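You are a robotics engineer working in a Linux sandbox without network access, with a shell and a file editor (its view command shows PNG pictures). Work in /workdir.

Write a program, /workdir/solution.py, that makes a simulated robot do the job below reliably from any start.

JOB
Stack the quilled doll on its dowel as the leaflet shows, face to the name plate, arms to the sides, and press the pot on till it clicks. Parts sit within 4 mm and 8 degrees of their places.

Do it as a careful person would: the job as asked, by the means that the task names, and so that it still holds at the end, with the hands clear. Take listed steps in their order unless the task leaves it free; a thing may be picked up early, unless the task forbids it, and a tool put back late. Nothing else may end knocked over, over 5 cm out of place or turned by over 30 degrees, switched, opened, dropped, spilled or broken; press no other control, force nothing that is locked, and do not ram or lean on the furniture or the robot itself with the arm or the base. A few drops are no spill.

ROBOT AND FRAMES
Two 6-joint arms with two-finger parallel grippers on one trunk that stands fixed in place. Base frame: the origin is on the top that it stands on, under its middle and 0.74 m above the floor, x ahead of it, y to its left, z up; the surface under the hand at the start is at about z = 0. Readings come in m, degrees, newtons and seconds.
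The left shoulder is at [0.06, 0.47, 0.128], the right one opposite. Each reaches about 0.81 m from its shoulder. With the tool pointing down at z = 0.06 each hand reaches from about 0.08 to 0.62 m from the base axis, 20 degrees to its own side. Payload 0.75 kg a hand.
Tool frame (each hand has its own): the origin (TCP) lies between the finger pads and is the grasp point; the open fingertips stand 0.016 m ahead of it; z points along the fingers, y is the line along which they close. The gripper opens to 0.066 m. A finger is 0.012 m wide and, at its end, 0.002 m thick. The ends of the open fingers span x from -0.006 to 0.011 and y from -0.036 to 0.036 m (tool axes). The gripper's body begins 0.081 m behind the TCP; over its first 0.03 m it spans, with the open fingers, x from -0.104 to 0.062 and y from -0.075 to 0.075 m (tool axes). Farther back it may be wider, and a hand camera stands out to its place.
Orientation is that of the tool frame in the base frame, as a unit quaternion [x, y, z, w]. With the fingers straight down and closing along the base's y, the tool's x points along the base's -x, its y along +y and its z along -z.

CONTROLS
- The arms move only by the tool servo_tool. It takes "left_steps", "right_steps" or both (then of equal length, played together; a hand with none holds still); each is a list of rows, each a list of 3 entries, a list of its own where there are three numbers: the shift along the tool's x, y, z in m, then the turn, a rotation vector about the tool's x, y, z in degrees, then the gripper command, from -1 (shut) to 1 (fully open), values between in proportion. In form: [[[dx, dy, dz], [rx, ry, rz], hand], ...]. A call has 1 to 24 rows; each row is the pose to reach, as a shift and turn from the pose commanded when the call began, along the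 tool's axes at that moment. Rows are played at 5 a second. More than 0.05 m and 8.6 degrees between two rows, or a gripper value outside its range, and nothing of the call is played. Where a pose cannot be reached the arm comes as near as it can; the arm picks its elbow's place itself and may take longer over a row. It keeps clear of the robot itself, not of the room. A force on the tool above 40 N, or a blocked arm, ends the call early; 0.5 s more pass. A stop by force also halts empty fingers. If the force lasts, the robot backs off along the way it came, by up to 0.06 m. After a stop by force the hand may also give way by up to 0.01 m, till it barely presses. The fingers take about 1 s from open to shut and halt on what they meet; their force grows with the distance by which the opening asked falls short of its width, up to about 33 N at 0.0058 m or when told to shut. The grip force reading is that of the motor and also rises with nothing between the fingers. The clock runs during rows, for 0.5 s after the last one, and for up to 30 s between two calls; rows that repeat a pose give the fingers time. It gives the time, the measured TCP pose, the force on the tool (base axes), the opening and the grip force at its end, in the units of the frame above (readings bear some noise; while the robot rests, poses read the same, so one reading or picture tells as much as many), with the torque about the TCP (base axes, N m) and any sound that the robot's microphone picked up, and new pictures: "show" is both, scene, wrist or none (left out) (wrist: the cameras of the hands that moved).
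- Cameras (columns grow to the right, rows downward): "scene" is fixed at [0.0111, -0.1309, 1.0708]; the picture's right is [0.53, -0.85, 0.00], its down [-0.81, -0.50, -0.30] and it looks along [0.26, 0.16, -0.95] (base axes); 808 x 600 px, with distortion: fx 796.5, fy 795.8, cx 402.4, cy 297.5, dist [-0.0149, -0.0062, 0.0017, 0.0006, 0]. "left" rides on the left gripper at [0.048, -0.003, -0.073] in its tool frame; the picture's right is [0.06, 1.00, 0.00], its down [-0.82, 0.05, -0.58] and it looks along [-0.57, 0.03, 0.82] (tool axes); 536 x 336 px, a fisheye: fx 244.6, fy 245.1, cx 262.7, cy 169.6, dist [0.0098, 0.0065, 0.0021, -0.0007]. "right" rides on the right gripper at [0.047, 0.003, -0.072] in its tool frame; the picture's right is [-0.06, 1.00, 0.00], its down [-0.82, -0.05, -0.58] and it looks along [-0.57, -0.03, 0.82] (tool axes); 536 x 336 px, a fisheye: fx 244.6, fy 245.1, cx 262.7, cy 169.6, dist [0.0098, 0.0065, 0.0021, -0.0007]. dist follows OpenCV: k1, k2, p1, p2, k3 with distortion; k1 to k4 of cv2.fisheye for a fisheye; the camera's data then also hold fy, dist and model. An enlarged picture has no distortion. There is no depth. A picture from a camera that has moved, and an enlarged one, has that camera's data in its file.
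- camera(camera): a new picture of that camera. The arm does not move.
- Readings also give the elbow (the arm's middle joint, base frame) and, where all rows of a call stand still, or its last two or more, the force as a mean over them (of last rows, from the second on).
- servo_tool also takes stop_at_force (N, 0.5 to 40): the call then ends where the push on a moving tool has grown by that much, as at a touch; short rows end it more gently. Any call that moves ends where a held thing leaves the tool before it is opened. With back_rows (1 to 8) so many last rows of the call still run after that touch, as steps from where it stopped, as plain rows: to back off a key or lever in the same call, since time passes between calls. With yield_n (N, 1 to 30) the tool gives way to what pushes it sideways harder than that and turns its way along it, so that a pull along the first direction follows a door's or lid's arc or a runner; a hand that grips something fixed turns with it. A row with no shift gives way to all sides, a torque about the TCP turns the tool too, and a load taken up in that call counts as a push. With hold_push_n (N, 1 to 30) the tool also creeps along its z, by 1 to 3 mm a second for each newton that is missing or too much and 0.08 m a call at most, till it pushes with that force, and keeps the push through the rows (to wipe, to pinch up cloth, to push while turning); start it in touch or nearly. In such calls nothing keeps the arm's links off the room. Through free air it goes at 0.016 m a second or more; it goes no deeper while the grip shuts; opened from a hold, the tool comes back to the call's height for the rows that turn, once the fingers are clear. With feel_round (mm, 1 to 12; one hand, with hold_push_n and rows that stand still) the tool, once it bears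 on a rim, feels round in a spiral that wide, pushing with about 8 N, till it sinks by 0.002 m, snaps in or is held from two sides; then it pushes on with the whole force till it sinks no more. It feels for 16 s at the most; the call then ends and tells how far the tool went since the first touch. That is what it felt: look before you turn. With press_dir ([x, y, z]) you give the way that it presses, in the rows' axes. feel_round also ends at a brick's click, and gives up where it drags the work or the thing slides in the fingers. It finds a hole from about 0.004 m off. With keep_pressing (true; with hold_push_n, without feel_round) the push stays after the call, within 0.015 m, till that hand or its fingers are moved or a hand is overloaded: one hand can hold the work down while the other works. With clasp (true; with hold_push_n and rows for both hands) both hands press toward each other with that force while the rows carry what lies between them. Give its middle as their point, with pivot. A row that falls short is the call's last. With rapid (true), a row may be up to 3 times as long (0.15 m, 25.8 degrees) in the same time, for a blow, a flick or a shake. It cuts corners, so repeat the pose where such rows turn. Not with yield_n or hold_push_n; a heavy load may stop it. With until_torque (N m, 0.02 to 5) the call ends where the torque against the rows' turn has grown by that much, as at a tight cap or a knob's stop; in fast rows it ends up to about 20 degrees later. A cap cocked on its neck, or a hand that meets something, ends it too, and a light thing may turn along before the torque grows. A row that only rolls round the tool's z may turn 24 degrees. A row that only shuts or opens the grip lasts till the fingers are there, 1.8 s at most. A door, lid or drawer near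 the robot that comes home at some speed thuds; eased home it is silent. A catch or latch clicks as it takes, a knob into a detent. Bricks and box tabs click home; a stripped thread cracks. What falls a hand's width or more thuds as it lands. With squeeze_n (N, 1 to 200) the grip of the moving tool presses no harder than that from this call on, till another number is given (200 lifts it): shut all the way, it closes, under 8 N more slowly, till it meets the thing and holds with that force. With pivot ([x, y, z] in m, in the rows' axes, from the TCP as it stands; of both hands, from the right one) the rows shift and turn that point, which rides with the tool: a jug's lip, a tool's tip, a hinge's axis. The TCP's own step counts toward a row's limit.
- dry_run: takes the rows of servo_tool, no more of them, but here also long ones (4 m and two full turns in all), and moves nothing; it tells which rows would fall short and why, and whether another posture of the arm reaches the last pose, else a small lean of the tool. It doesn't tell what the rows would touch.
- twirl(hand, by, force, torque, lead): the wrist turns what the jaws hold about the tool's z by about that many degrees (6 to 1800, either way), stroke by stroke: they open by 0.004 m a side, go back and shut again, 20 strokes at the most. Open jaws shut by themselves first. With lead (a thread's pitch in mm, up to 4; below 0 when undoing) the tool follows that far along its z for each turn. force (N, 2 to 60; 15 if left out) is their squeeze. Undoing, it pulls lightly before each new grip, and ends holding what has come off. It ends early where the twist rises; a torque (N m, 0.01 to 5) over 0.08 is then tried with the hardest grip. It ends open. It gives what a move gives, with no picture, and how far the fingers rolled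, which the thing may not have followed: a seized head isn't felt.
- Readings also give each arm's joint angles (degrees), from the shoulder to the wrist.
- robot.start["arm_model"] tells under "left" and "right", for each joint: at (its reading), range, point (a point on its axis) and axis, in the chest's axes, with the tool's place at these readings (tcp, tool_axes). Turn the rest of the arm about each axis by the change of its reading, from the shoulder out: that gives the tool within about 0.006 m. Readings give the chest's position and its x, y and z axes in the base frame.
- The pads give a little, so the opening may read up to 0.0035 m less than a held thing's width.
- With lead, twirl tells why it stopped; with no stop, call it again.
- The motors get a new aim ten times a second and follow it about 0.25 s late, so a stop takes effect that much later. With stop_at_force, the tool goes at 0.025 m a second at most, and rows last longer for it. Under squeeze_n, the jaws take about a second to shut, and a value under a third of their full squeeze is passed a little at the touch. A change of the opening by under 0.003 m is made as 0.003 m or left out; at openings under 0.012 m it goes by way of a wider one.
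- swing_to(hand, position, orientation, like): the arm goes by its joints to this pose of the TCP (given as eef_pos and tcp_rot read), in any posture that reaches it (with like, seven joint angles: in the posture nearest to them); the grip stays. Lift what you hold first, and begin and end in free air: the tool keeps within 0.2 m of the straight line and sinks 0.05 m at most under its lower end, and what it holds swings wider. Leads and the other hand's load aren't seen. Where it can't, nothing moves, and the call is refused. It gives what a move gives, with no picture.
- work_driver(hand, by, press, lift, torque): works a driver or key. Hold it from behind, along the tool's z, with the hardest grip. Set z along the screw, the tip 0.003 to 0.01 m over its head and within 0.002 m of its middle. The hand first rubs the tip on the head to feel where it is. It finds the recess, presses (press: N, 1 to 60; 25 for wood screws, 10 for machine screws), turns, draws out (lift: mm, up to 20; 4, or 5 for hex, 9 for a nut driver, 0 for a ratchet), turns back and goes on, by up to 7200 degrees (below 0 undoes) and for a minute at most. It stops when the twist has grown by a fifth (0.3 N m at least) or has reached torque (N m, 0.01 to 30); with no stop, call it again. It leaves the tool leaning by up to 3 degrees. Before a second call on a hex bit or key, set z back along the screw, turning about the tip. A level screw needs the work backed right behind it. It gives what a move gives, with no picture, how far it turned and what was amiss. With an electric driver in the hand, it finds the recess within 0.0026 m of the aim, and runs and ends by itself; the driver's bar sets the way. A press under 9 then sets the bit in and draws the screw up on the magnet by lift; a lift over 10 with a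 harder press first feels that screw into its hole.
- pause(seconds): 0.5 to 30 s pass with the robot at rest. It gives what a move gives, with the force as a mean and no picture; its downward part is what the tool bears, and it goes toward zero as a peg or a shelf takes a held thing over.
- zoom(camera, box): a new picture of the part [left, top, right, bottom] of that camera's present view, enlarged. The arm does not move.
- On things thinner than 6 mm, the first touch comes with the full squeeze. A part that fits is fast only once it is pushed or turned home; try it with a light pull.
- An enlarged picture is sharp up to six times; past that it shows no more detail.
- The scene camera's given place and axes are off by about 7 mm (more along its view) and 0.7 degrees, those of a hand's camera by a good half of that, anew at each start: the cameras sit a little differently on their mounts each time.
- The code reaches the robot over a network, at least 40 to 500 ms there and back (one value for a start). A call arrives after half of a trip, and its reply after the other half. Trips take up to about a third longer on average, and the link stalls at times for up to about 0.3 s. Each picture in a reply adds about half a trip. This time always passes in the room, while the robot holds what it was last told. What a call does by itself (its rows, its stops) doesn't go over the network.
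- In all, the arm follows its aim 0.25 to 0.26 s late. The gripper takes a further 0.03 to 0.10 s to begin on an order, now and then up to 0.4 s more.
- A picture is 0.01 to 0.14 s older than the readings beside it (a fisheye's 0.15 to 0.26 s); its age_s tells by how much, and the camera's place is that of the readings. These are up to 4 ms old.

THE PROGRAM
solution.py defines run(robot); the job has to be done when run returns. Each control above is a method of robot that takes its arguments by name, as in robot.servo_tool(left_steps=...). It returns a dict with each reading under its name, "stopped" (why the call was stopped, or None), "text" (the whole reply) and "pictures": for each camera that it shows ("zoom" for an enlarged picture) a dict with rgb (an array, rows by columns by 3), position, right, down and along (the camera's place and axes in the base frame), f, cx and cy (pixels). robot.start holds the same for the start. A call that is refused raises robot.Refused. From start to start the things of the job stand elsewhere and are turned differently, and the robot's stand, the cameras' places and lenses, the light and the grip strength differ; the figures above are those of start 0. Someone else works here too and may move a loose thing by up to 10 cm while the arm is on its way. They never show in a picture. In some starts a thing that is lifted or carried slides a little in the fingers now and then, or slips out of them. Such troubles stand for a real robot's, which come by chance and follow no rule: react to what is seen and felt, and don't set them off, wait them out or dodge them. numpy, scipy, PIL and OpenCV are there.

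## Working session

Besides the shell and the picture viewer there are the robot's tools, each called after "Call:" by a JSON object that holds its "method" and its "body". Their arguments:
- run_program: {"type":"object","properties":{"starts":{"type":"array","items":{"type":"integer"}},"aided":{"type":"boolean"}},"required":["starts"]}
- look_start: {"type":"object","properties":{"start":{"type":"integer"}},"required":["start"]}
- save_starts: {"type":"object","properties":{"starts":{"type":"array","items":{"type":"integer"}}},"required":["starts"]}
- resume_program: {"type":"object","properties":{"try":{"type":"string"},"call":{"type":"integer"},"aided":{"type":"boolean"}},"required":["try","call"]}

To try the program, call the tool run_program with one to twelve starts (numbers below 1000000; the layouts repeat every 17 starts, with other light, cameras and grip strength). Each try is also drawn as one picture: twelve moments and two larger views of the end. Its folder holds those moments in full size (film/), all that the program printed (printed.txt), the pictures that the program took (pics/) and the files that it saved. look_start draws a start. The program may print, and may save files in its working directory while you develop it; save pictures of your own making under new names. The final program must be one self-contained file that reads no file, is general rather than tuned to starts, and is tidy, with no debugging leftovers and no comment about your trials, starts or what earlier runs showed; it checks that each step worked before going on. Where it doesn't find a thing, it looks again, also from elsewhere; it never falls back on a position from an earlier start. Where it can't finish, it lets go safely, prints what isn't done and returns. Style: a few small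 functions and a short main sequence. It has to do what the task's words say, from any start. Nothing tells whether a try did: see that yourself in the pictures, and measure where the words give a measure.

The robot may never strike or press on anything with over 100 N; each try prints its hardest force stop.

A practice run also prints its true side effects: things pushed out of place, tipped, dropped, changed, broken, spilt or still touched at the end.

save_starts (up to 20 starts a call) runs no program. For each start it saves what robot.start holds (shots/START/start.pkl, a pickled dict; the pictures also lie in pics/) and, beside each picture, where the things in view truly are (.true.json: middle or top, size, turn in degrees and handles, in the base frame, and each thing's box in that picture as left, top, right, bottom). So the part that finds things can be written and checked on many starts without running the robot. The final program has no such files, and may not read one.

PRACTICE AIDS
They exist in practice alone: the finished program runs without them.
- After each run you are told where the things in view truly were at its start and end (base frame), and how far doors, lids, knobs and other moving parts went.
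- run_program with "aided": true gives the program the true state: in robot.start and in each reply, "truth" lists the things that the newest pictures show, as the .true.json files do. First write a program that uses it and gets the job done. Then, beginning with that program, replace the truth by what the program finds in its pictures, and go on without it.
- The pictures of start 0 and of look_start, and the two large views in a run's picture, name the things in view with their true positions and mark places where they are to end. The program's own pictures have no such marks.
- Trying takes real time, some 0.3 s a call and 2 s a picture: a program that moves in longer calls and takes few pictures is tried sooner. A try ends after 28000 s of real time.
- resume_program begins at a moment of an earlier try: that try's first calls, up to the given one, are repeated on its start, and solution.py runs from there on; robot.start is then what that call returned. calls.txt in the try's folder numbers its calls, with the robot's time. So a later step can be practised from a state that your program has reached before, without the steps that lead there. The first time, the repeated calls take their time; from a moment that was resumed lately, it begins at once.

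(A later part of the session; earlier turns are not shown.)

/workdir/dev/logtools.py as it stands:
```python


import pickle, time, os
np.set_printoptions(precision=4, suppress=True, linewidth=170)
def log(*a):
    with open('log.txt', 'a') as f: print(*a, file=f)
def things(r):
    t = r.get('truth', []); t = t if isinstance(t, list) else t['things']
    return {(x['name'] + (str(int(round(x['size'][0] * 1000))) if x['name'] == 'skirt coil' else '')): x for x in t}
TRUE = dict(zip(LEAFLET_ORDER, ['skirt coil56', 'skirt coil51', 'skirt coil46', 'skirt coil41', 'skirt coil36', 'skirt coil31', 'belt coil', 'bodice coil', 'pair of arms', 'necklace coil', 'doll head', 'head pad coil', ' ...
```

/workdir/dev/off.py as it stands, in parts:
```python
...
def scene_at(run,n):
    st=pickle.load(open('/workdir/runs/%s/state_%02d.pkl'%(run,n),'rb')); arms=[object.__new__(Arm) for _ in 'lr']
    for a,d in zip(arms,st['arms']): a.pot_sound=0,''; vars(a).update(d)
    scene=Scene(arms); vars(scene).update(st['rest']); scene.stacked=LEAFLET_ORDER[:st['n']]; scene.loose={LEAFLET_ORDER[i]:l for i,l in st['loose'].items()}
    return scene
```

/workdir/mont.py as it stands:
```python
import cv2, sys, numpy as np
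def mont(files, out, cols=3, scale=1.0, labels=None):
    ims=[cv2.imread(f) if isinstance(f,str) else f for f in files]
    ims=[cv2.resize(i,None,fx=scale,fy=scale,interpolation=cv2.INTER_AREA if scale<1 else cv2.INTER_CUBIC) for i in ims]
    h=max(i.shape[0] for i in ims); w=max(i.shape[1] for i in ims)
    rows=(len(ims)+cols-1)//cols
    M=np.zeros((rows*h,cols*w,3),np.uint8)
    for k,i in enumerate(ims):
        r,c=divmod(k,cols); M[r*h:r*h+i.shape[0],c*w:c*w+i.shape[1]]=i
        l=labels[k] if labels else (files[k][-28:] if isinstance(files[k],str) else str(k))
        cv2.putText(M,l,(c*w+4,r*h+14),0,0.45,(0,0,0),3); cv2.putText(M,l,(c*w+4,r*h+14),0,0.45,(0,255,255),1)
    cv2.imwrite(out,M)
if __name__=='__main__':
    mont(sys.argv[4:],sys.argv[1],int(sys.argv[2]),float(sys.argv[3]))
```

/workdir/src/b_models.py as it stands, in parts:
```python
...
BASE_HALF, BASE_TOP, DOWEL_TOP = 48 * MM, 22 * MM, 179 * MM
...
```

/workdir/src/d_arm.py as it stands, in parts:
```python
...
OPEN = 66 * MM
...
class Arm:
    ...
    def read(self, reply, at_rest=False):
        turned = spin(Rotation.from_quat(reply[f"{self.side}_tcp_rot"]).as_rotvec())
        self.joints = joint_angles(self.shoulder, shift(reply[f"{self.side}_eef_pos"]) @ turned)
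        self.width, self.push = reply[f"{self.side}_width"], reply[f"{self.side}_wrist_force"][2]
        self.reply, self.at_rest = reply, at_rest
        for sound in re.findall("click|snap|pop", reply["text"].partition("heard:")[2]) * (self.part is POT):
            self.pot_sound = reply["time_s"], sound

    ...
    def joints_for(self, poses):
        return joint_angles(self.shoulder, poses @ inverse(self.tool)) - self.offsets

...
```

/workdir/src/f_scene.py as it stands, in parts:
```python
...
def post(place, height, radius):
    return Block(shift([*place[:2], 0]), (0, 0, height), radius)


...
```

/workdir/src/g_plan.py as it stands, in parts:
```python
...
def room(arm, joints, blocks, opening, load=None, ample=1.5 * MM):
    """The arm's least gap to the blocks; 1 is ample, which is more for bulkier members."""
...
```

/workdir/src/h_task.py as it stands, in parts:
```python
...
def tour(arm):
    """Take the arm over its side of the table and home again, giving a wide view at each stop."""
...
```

View /workdir/v/a.png

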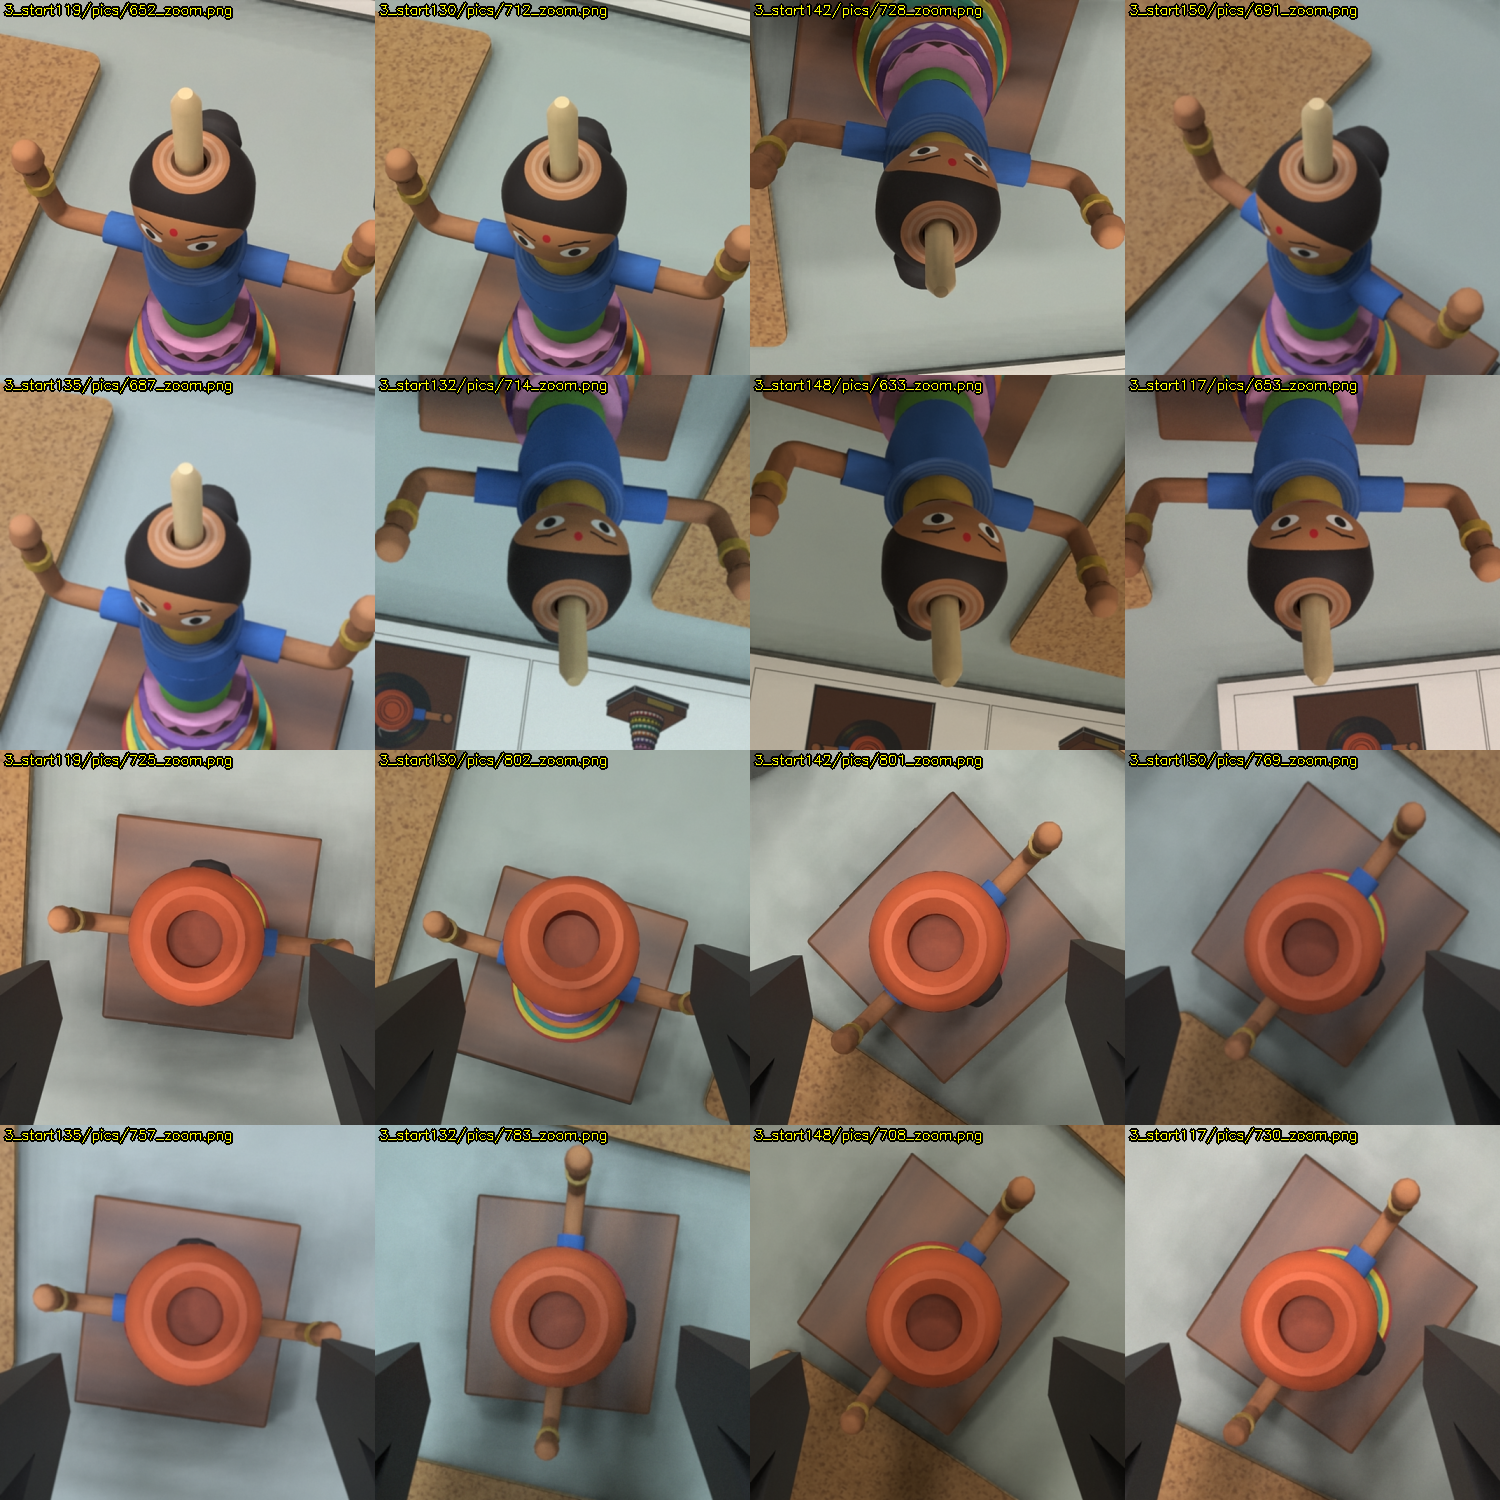

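View /workdir/runs/033_start142/film.png

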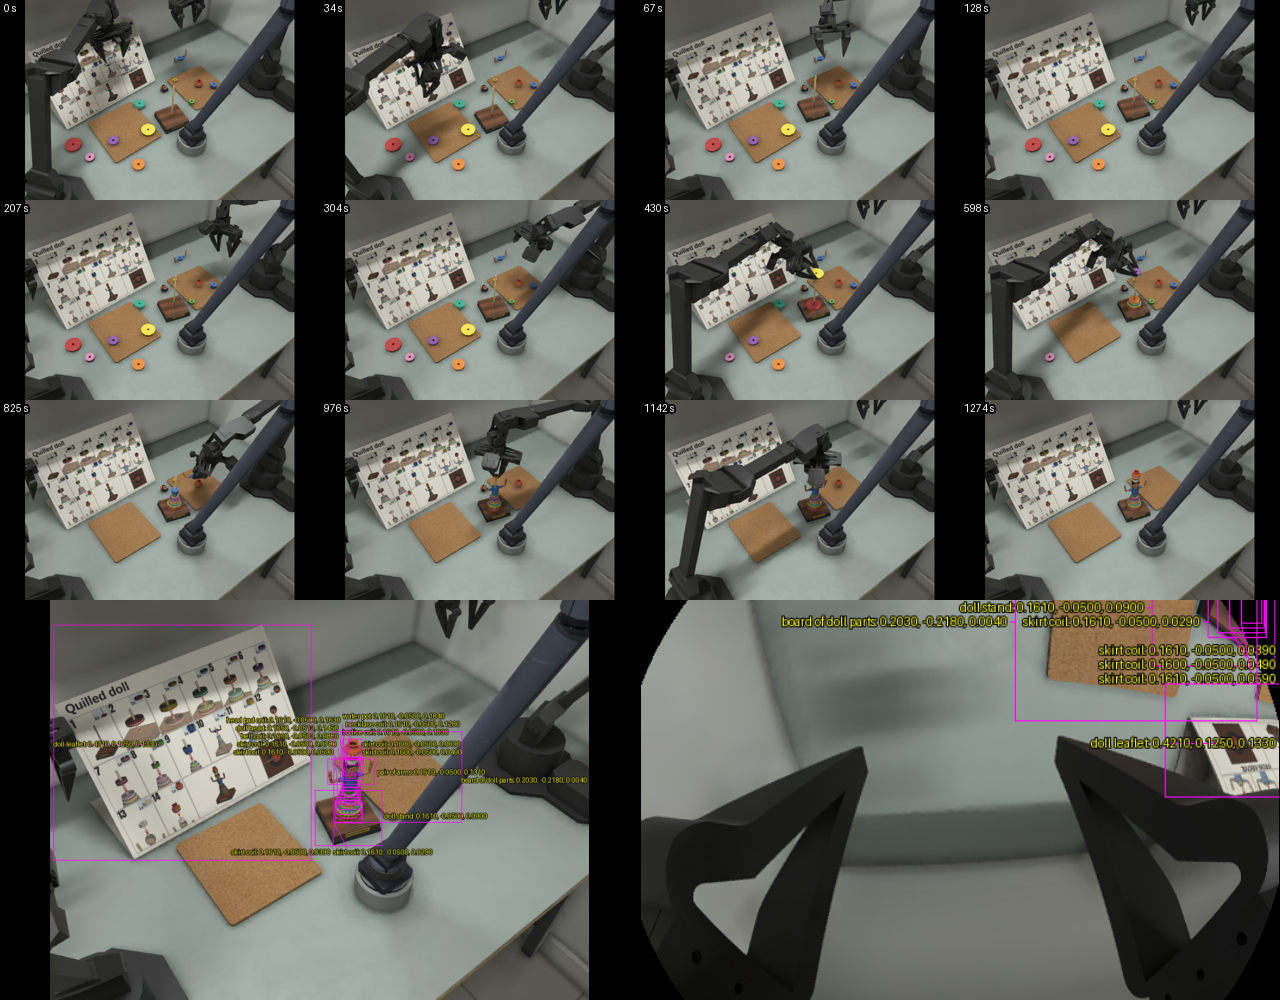

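```bash
cd /workdir && cat > dev/t54.py <<'E'
exec(open('/workdir/dev/off.py').read())
sc=scene_at('023_start40',0)
for arm in sc.arms:
    arm.offsets=np.zeros(6); arm.tool=np.eye(4); arm.joints=arm.joints_for(arm.home); P=[]
    def follow(path,**k): P.extend(path); arm.joints=path[-1]
    arm.follow=follow; arm.photograph=lambda:None
    list(tour(arm))
    print(arm.side,'least gap to dowel, m: %.3f'%(room(arm,np.array(P),[post((.125,-.011),DOWEL_TOP,.003)],OPEN,None,100).min()*100))
E
python dev/t54.py; grep -c . runs/033_start142/calls.txt; awk '$2>33 && $2<68' runs/033_start142/calls.txt | grep servo | tr '\n' ';'; python mont.py v/a.png 6 0.45 $(ls runs/033_start142/pics/*zoom.png | head -30)
```

```text
left least gap to dowel, m: 0.117
right least gap to dowel, m: 0.105
748
33 33.8 s servo_tool;38 37.9 s servo_tool;43 44.7 s servo_tool;44 46.4 s servo_tool;49 50.7 s servo_tool;54 54.8 s servo_tool;59 58.6 s servo_tool;64 62.4 s servo_tool;69 66.3 s servo_tool;
```

View /workdir/v/a.png

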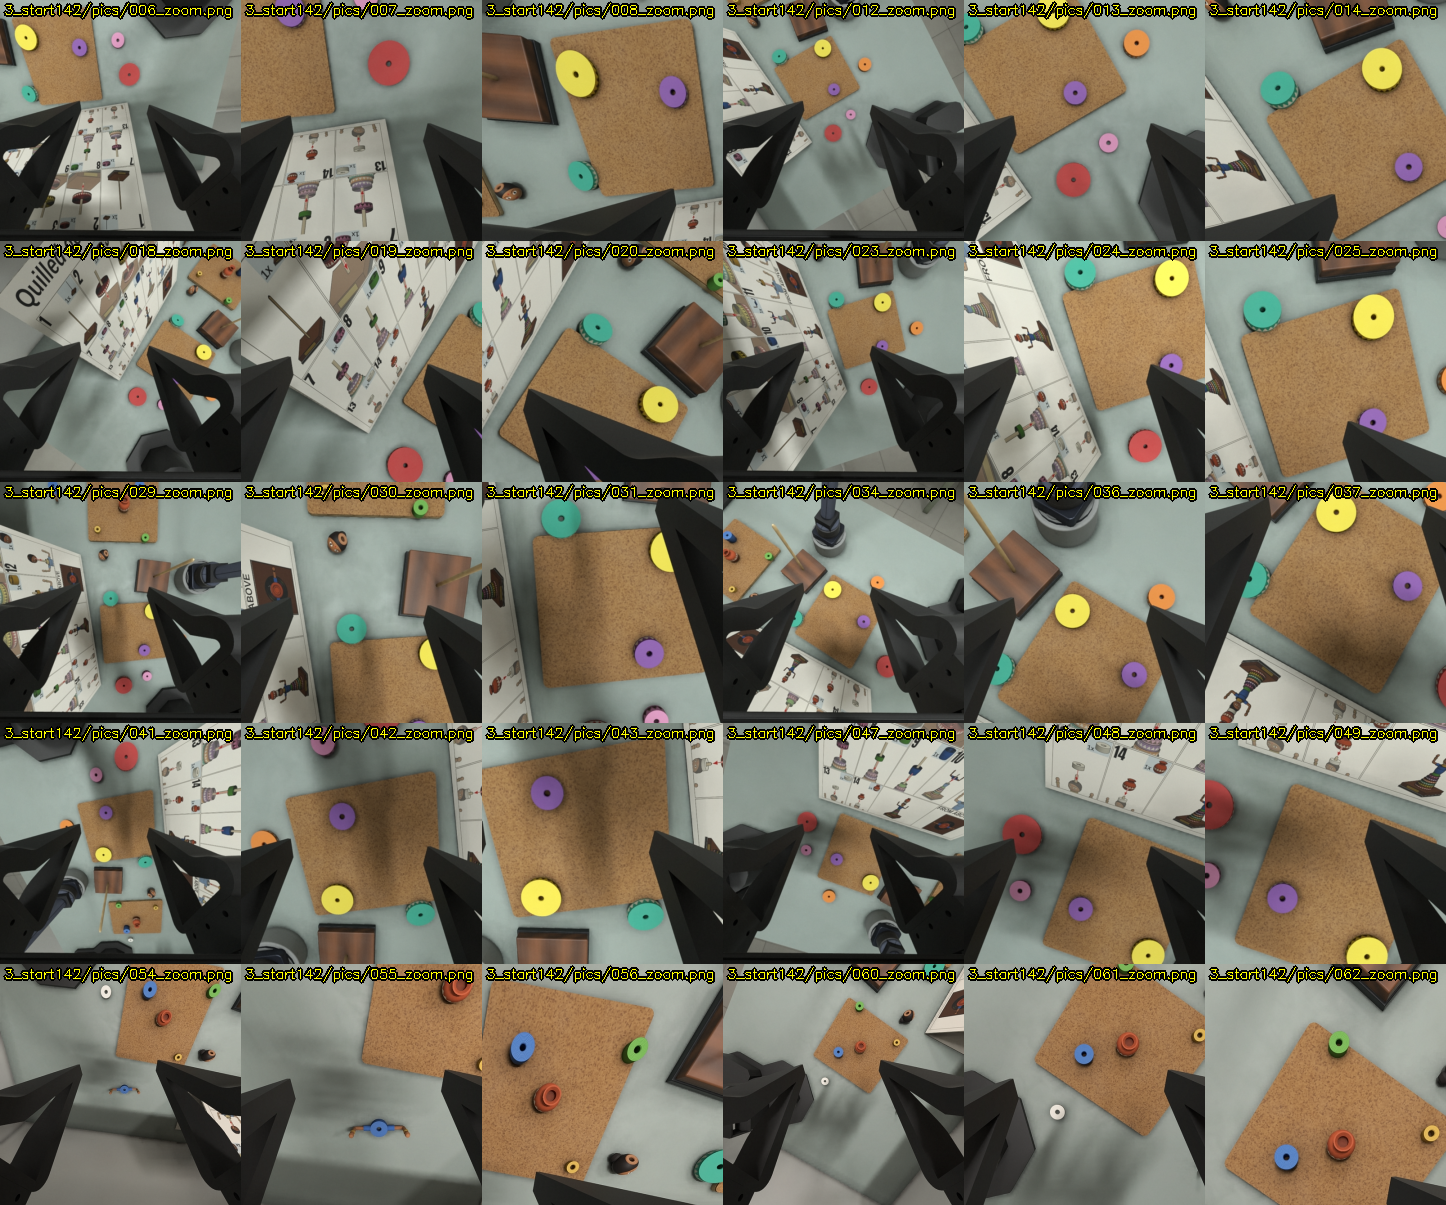

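Call:
{"method": "run_program", "body": {"starts": [120,121,122,123,124,126,127,128]}}

```text
start 120: the program ran to its end; ended at 1051 s after 662 calls; force stops 0; side effects: none; picture: runs/034_start120/film.png
truly, at the start (base frame, m): doll stand middle [0.2, -0.075, 0.09], turned -90.0 degrees; skirt coil middle [0.152, 0.266, 0.005], turned -127.0 degrees; skirt coil middle [0.162, 0.085, 0.013], turned 61.0 degrees; skirt coil middle [0.322, 0.075, 0.013], turned -143.0 degrees; skirt coil middle [0.234, 0.253, 0.005], turned 154.0 degrees; skirt coil middle [0.073, 0.088, 0.005], turned -97.0 degrees; skirt coil middle [0.152, 0.171, 0.013], turned -156.0 degrees; belt coil middle [0.161, -0.153, 0.005], turned 159.0 degrees; bodice coil middle [0.316, -0.124, 0.01], turned -180.0 degrees; pair of arms middle [0.419, -0.338, 0.018], turned 69.0 degrees; necklace coil middle [0.221, -0.317, 0.013], turned -153.0 degrees; doll head middle [0.254, -0.451, 0.013], turned -24.0 degrees; head pad coil middle [0.325, 0.0, 0.005], turned -61.0 degrees; water pot middle [0.259, -0.279, 0.024], turned -89.0 degrees; doll leaflet middle [0.505, 0.057, 0.133], turned -83.0 degrees; board of skirt coils middle [0.24, 0.11, 0.004], turned -90.0 degrees
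truly, at the end (base frame, m): doll stand middle [0.201, -0.081, 0.09], turned -90.0 degrees; skirt coil middle [0.201, -0.082, 0.029], turned 44.0 degrees; skirt coil middle [0.201, -0.082, 0.039], turned -19.0 degrees; skirt coil middle [0.201, -0.082, 0.049], turned -114.0 degrees; skirt coil middle [0.201, -0.082, 0.059], turned -164.0 degrees; skirt coil middle [0.201, -0.082, 0.069], turned -56.0 degrees; skirt coil middle [0.202, -0.082, 0.078], turned -127.0 degrees; belt coil middle [0.201, -0.082, 0.088], turned -171.0 degrees; bodice coil middle [0.202, -0.081, 0.103], turned -162.0 degrees; pair of arms middle [0.201, -0.081, 0.131], turned -90.0 degrees; necklace coil middle [0.201, -0.081, 0.128], turned 90.0 degrees; doll head middle [0.205, -0.081, 0.145], turned -90.0 degrees; head pad coil middle [0.201, -0.081, 0.163], turned 40.0 degrees; water pot middle [0.201, -0.081, 0.184], turned 69.0 degrees; board of doll parts middle [0.259, -0.279, 0.004], turned -89.0 degrees; board of skirt coils middle [0.238, 0.111, 0.004], turned -90.0 degrees
Setback: the pink skirt coil is not in view.

start 121: the program ran to its end; ended at 1336 s after 716 calls; force stops 0; side effects: none; picture: runs/034_start121/film.png
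truly, at the start (base frame, m): doll stand middle [0.285, -0.045, 0.09], turned -86.0 degrees; skirt coil middle [0.407, 0.272, 0.013], turned 88.0 degrees; skirt coil middle [0.323, 0.086, 0.013], turned 154.0 degrees; skirt coil middle [0.408, 0.153, 0.013], turned -18.0 degrees; skirt coil middle [0.43, 0.038, 0.005], turned 129.0 degrees; skirt coil middle [0.243, 0.245, 0.013], turned -3.0 degrees; skirt coil middle [0.446, -0.074, 0.005], turned 140.0 degrees; belt coil middle [0.133, 0.074, 0.005], turned 156.0 degrees; bodice coil middle [0.371, -0.103, 0.014], turned -104.0 degrees; pair of arms middle [0.434, -0.177, 0.026], turned 94.0 degrees; necklace coil middle [0.543, -0.232, 0.005], turned -173.0 degrees; doll head middle [0.547, -0.173, 0.013], turned 99.0 degrees; head pad coil middle [0.293, -0.228, 0.013], turned 149.0 degrees; water pot middle [0.34, -0.21, 0.024], turned -90.0 degrees; board of doll parts middle [0.34, -0.21, 0.004], turned -90.0 degrees; board of skirt coils middle [0.344, 0.173, 0.004], turned -83.0 degrees
truly, at the end (base frame, m): doll stand middle [0.331, -0.021, 0.09], turned -88.0 degrees; skirt coil middle [0.331, -0.021, 0.029], turned 168.0 degrees; skirt coil middle [0.33, -0.021, 0.039], turned 61.0 degrees; skirt coil middle [0.331, -0.022, 0.049], turned -26.0 degrees; skirt coil middle [0.331, -0.022, 0.059], turned 118.0 degrees; skirt coil middle [0.331, -0.022, 0.069], turned 110.0 degrees; skirt coil middle [0.331, -0.022, 0.078], turned -115.0 degrees; belt coil middle [0.33, -0.021, 0.088], turned 29.0 degrees; bodice coil middle [0.331, -0.022, 0.103], turned -97.0 degrees; pair of arms middle [0.331, -0.022, 0.131], turned 93.0 degrees; necklace coil middle [0.331, -0.022, 0.128], turned 180.0 degrees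; doll head middle [0.334, -0.021, 0.145], turned -88.0 degrees; head pad coil middle [0.331, -0.021, 0.163], turned -151.0 degrees; water pot middle [0.331, -0.021, 0.184], turned -17.0 degrees; board of doll parts middle [0.34, -0.21, 0.004], turned -90.0 degrees; board of skirt coils middle [0.342, 0.173, 0.004], turned -83.0 degrees
Setback: the head needs another grip.

start 122: the program ran to its end; ended at 1323 s after 693 calls; force stops 0; side effects: none; picture: runs/034_start122/film.png
truly, at the start (base frame, m): doll stand middle [0.312, -0.039, 0.09], turned -86.0 degrees; skirt coil middle [0.26, 0.308, 0.005], turned 133.0 degrees; skirt coil middle [0.22, 0.098, 0.011], turned -54.0 degrees; skirt coil middle [0.428, 0.3, 0.005], turned -20.0 degrees; skirt coil middle [0.419, -0.022, 0.005], turned -85.0 degrees; skirt coil middle [0.383, 0.117, 0.013], turned -35.0 degrees; skirt coil middle [0.445, 0.117, 0.011], turned -151.0 degrees; belt coil middle [0.289, 0.113, 0.013], turned 27.0 degrees; bodice coil middle [0.249, -0.412, 0.01], turned -110.0 degrees; pair of arms middle [0.422, -0.134, 0.026], turned -92.0 degrees; necklace coil middle [0.274, -0.203, 0.013], turned 113.0 degrees; doll head middle [0.394, 0.062, 0.021], turned -87.0 degrees; head pad coil middle [0.365, -0.347, 0.005], turned 64.0 degrees; water pot middle [0.34, -0.21, 0.024], turned -90.0 degrees; board of skirt coils middle [0.332, 0.148, 0.004], turned -88.0 degrees; board of doll parts middle [0.34, -0.21, 0.004], turned -90.0 degrees
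truly, at the end (base frame, m): doll stand middle [0.312, -0.039, 0.09], turned -86.0 degrees; skirt coil middle [0.312, -0.039, 0.029], turned 47.0 degrees; skirt coil middle [0.312, -0.039, 0.039], turned 81.0 degrees; skirt coil middle [0.312, -0.039, 0.049], turned -85.0 degrees; skirt coil middle [0.312, -0.039, 0.059], turned -59.0 degrees; skirt coil middle [0.312, -0.039, 0.069], turned -29.0 degrees; skirt coil middle [0.312, -0.039, 0.078], turned -173.0 degrees; belt coil middle [0.312, -0.039, 0.088], turned -2.0 degrees; bodice coil middle [0.312, -0.039, 0.103], turned 160.0 degrees; pair of arms middle [0.312, -0.039, 0.131], turned -86.0 degrees; necklace coil middle [0.312, -0.039, 0.128], turned -113.0 degrees; doll head middle [0.315, -0.039, 0.145], turned -86.0 degrees; head pad coil middle [0.312, -0.039, 0.163], turned -31.0 degrees; water pot middle [0.312, -0.039, 0.184], turned 153.0 degrees; board of doll parts middle [0.341, -0.209, 0.004], turned -90.0 degrees; board of skirt coils middle [0.331, 0.149, 0.004], turned -88.0 degrees

start 123: the program ran to its end; ended at 1092 s after 645 calls; force stops 0; side effects: none; picture: runs/034_start123/film.png
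truly, at the start (base frame, m): doll stand middle [0.188, -0.028, 0.09], turned -93.0 degrees; skirt coil middle [0.301, 0.163, 0.013], turned 28.0 degrees; skirt coil middle [0.128, 0.099, 0.011], turned 28.0 degrees; skirt coil middle [0.307, -0.1, 0.01], turned -3.0 degrees; skirt coil middle [0.324, 0.013, 0.005], turned -116.0 degrees; skirt coil middle [0.186, 0.299, 0.005], turned -16.0 degrees; skirt coil middle [0.265, 0.091, 0.013], turned -12.0 degrees; belt coil middle [0.227, -0.109, 0.01], turned -65.0 degrees; bodice coil middle [0.18, -0.209, 0.018], turned -119.0 degrees; pair of arms middle [0.41, -0.177, 0.018], turned -21.0 degrees; necklace coil middle [0.291, -0.177, 0.013], turned 50.0 degrees; doll head middle [0.296, -0.351, 0.013], turned -89.0 degrees; head pad coil middle [0.298, -0.3, 0.013], turned -156.0 degrees; water pot middle [0.24, -0.21, 0.024], turned -90.0 degrees; doll leaflet middle [0.481, 0.108, 0.133], turned -91.0 degrees; board of skirt coils middle [0.24, 0.16, 0.004], turned -90.0 degrees
truly, at the end (base frame, m): doll stand middle [0.189, -0.028, 0.09], turned -93.0 degrees; skirt coil middle [0.189, -0.028, 0.029], turned -15.0 degrees; skirt coil middle [0.189, -0.029, 0.039], turned 56.0 degrees; skirt coil middle [0.189, -0.029, 0.049], turned 53.0 degrees; skirt coil middle [0.189, -0.028, 0.059], turned -139.0 degrees; skirt coil middle [0.189, -0.028, 0.069], turned 41.0 degrees; skirt coil middle [0.189, -0.028, 0.078], turned -154.0 degrees; belt coil middle [0.189, -0.028, 0.088], turned -54.0 degrees; bodice coil middle [0.189, -0.029, 0.103], turned 69.0 degrees; pair of arms middle [0.189, -0.029, 0.131], turned 87.0 degrees; necklace coil middle [0.189, -0.029, 0.128], turned -3.0 degrees; doll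 head middle [0.193, -0.028, 0.145], turned -94.0 degrees; head pad coil middle [0.189, -0.028, 0.163], turned 50.0 degrees; water pot middle [0.189, -0.028, 0.184], turned -154.0 degrees; board of doll parts middle [0.239, -0.212, 0.004], turned -90.0 degrees; board of skirt coils middle [0.24, 0.16, 0.004], turned -90.0 degrees

start 124: the program ran to its end; ended at 1107 s after 672 calls; force stops 0; side effects: none; picture: runs/034_start124/film.png
truly, at the start (base frame, m): doll stand middle [0.287, -0.027, 0.09], turned -102.0 degrees; skirt coil middle [0.423, 0.205, 0.013], turned 59.0 degrees; skirt coil middle [0.169, 0.124, 0.005], turned -161.0 degrees; skirt coil middle [0.421, 0.299, 0.005], turned -12.0 degrees; skirt coil middle [0.285, 0.176, 0.013], turned 76.0 degrees; skirt coil middle [0.39, 0.009, 0.005], turned -143.0 degrees; skirt coil middle [0.319, 0.31, 0.005], turned -79.0 degrees; belt coil middle [0.295, -0.146, 0.013], turned 38.0 degrees; bodice coil middle [0.282, -0.257, 0.018], turned 134.0 degrees; pair of arms middle [0.421, -0.263, 0.026], turned 93.0 degrees; necklace coil middle [0.481, -0.179, 0.005], turned 132.0 degrees; doll head middle [0.385, 0.079, 0.021], turned 33.0 degrees; head pad coil middle [0.343, -0.122, 0.013], turned 146.0 degrees; water pot middle [0.34, -0.21, 0.024], turned -90.0 degrees; board of doll parts middle [0.34, -0.21, 0.004], turned -90.0 degrees; board of skirt coils middle [0.34, 0.16, 0.004], turned -90.0 degrees
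truly, at the end (base frame, m): doll stand middle [0.287, -0.027, 0.09], turned -102.0 degrees; skirt coil middle [0.287, -0.027, 0.029], turned 143.0 degrees; skirt coil middle [0.287, -0.027, 0.039], turned -167.0 degrees; skirt coil middle [0.287, -0.027, 0.049], turned 76.0 degrees; skirt coil middle [0.287, -0.027, 0.059], turned 45.0 degrees; skirt coil middle [0.287, -0.027, 0.069], turned 121.0 degrees; skirt coil middle [0.287, -0.027, 0.078], turned 16.0 degrees; belt coil middle [0.287, -0.027, 0.088], turned 69.0 degrees; bodice coil middle [0.287, -0.027, 0.103], turned -69.0 degrees; pair of arms middle [0.287, -0.027, 0.131], turned 79.0 degrees; necklace coil middle [0.287, -0.027, 0.128], turned -120.0 degrees; doll head middle [0.291, -0.028, 0.145], turned -102.0 degrees; head pad coil middle [0.287, -0.027, 0.163], turned 36.0 degrees; water pot middle [0.287, -0.027, 0.184], turned -123.0 degrees; board of doll parts middle [0.341, -0.207, 0.004], turned -90.0 degrees; board of skirt coils middle [0.34, 0.16, 0.004], turned -90.0 degrees
Setback: the pink skirt coil is not in view.

start 126: the program ran to its end; ended at 1057 s after 654 calls; force stops 0; side effects: none; picture: runs/034_start126/film.png
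truly, at the start (base frame, m): doll stand middle [0.25, -0.025, 0.09], turned -90.0 degrees; skirt coil middle [0.365, 0.128, 0.013], turned -176.0 degrees; skirt coil middle [0.28, 0.07, 0.013], turned 95.0 degrees; skirt coil middle [0.235, 0.207, 0.013], turned 6.0 degrees; skirt coil middle [0.126, 0.168, 0.005], turned 170.0 degrees; skirt coil middle [0.38, 0.022, 0.005], turned 23.0 degrees; skirt coil middle [0.169, 0.243, 0.005], turned 167.0 degrees; belt coil middle [0.189, -0.104, 0.005], turned 87.0 degrees; bodice coil middle [0.37, -0.1, 0.018], turned 10.0 degrees; pair of arms middle [0.461, -0.131, 0.018], turned -159.0 degrees; necklace coil middle [0.272, -0.364, 0.005], turned -144.0 degrees; doll head middle [0.401, -0.365, 0.013], turned -58.0 degrees; head pad coil middle [0.426, -0.236, 0.008], turned 175.0 degrees; water pot middle [0.309, -0.195, 0.024], turned -89.0 degrees; board of skirt coils middle [0.29, 0.16, 0.004], turned -90.0 degrees; board of doll parts middle [0.309, -0.195, 0.004], turned -89.0 degrees
truly, at the end (base frame, m): doll stand middle [0.25, -0.031, 0.09], turned -90.0 degrees; skirt coil middle [0.251, -0.031, 0.029], turned -114.0 degrees; skirt coil middle [0.25, -0.032, 0.039], turned -14.0 degrees; skirt coil middle [0.25, -0.032, 0.049], turned 26.0 degrees; skirt coil middle [0.251, -0.032, 0.059], turned 44.0 degrees; skirt coil middle [0.251, -0.032, 0.069], turned 8.0 degrees; skirt coil middle [0.251, -0.032, 0.078], turned 37.0 degrees; belt coil middle [0.25, -0.032, 0.088], turned 99.0 degrees; bodice coil middle [0.25, -0.032, 0.103], turned -98.0 degrees; pair of arms middle [0.25, -0.032, 0.131], turned -91.0 degrees; necklace coil middle [0.25, -0.032, 0.128], turned 146.0 degrees; doll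 head middle [0.254, -0.032, 0.145], turned -91.0 degrees; head pad coil middle [0.251, -0.032, 0.163], turned -159.0 degrees; water pot middle [0.25, -0.031, 0.184], turned 142.0 degrees; board of doll parts middle [0.308, -0.199, 0.004], turned -88.0 degrees; board of skirt coils middle [0.29, 0.16, 0.004], turned -90.0 degrees

start 127: the program ran to its end; ended at 1094 s after 684 calls; force stops 0; side effects: none; picture: runs/034_start127/film.png
truly, at the start (base frame, m): doll stand middle [0.23, -0.018, 0.09], turned -100.0 degrees; skirt coil middle [0.305, 0.21, 0.013], turned -90.0 degrees; skirt coil middle [0.157, 0.122, 0.013], turned -32.0 degrees; skirt coil middle [0.348, 0.044, 0.009], turned -100.0 degrees; skirt coil middle [0.119, 0.197, 0.009], turned 116.0 degrees; skirt coil middle [0.261, 0.338, 0.005], turned 176.0 degrees; skirt coil middle [0.19, 0.328, 0.005], turned 83.0 degrees; belt coil middle [0.209, -0.117, 0.013], turned 154.0 degrees; bodice coil middle [0.347, -0.287, 0.018], turned 123.0 degrees; pair of arms middle [0.342, -0.146, 0.026], turned -72.0 degrees; necklace coil middle [0.285, -0.365, 0.005], turned 176.0 degrees; doll head middle [0.349, -0.041, 0.013], turned 115.0 degrees; head pad coil middle [0.236, -0.279, 0.013], turned -51.0 degrees; water pot middle [0.254, -0.203, 0.024], turned -87.0 degrees; doll leaflet middle [0.506, 0.097, 0.133], turned -91.0 degrees; board of doll parts middle [0.254, -0.203, 0.004], turned -87.0 degrees
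truly, at the end (base frame, m): doll stand middle [0.229, -0.022, 0.09], turned -100.0 degrees; skirt coil middle [0.228, -0.022, 0.029], turned -92.0 degrees; skirt coil middle [0.228, -0.022, 0.039], turned -157.0 degrees; skirt coil middle [0.228, -0.022, 0.049], turned -138.0 degrees; skirt coil middle [0.229, -0.021, 0.059], turned -165.0 degrees; skirt coil middle [0.229, -0.021, 0.069], turned -165.0 degrees; skirt coil middle [0.229, -0.021, 0.078], turned 149.0 degrees; belt coil middle [0.229, -0.021, 0.088], turned -62.0 degrees; bodice coil middle [0.229, -0.021, 0.103], turned -8.0 degrees; pair of arms middle [0.229, -0.021, 0.131], turned -101.0 degrees; necklace coil middle [0.229, -0.022, 0.128], turned 65.0 degrees; doll head middle [0.233, -0.022, 0.145], turned -99.0 degrees; head pad coil middle [0.229, -0.022, 0.163], turned -98.0 degrees; water pot middle [0.229, -0.022, 0.184], turned -147.0 degrees; board of doll parts middle [0.254, -0.203, 0.004], turned -87.0 degrees; board of skirt coils middle [0.24, 0.16, 0.004], turned -90.0 degrees

start 128: the program ran to its end; ended at 1339 s after 711 calls; force stops 0; side effects: none; picture: runs/034_start128/film.png
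truly, at the start (base frame, m): doll stand middle [0.191, -0.005, 0.09], turned -89.0 degrees; skirt coil middle [0.27, 0.319, 0.005], turned 169.0 degrees; skirt coil middle [0.142, 0.108, 0.013], turned 123.0 degrees; skirt coil middle [0.339, 0.008, 0.005], turned -87.0 degrees; skirt coil middle [0.009, 0.144, 0.005], turned 129.0 degrees; skirt coil middle [0.187, 0.338, 0.005], turned -151.0 degrees; skirt coil middle [0.284, 0.188, 0.013], turned 17.0 degrees; belt coil middle [0.086, -0.121, 0.005], turned 160.0 degrees; bodice coil middle [0.29, -0.059, 0.01], turned 116.0 degrees; pair of arms middle [0.307, -0.193, 0.026], turned 71.0 degrees; necklace coil middle [0.239, -0.143, 0.013], turned 157.0 degrees; doll head middle [0.489, -0.132, 0.013], turned -63.0 degrees; head pad coil middle [0.213, -0.304, 0.013], turned -101.0 degrees; water pot middle [0.24, -0.21, 0.024], turned -90.0 degrees; doll leaflet middle [0.485, 0.122, 0.133], turned -90.0 degrees; board of skirt coils middle [0.24, 0.16, 0.004], turned -90.0 degrees
truly, at the end (base frame, m): doll stand middle [0.192, -0.01, 0.09], turned -89.0 degrees; skirt coil middle [0.192, -0.01, 0.029], turned -21.0 degrees; skirt coil middle [0.192, -0.011, 0.039], turned 26.0 degrees; skirt coil middle [0.192, -0.011, 0.049], turned 26.0 degrees; skirt coil middle [0.192, -0.011, 0.059], turned -20.0 degrees; skirt coil middle [0.192, -0.011, 0.069], turned -92.0 degrees; skirt coil middle [0.192, -0.01, 0.078], turned -149.0 degrees; belt coil middle [0.192, -0.01, 0.088], turned -88.0 degrees; bodice coil middle [0.192, -0.01, 0.103], turned 119.0 degrees; pair of arms middle [0.192, -0.011, 0.131], turned -88.0 degrees; necklace coil middle [0.192, -0.011, 0.128], turned 92.0 degrees; doll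 head middle [0.196, -0.01, 0.145], turned -88.0 degrees; head pad coil middle [0.192, -0.01, 0.163], turned -160.0 degrees; water pot middle [0.192, -0.01, 0.184], turned -149.0 degrees; board of doll parts middle [0.24, -0.209, 0.004], turned -90.0 degrees; board of skirt coils middle [0.24, 0.16, 0.004], turned -90.0 degrees
Setback: the red skirt coil is not in view.
```

```bash
cd /workdir && f=""; for s in 120 121 122 123 124 126 127 128; do f="$f $(ls runs/034_start$s/pics/*.png | tail -17 | head -1)"; done; python mont.py v/a.png 4 0.6 $f; cat runs/03[34]_*/printed.txt | sort | uniq -c; cmp solution.py dev/final_v3.py && echo same
```

```text
      3 Setback: the head needs another grip.
      1 Setback: the orange skirt coil is not in view.
      2 Setback: the pink skirt coil is not in view.
      1 Setback: the red skirt coil is not in view.
same
```

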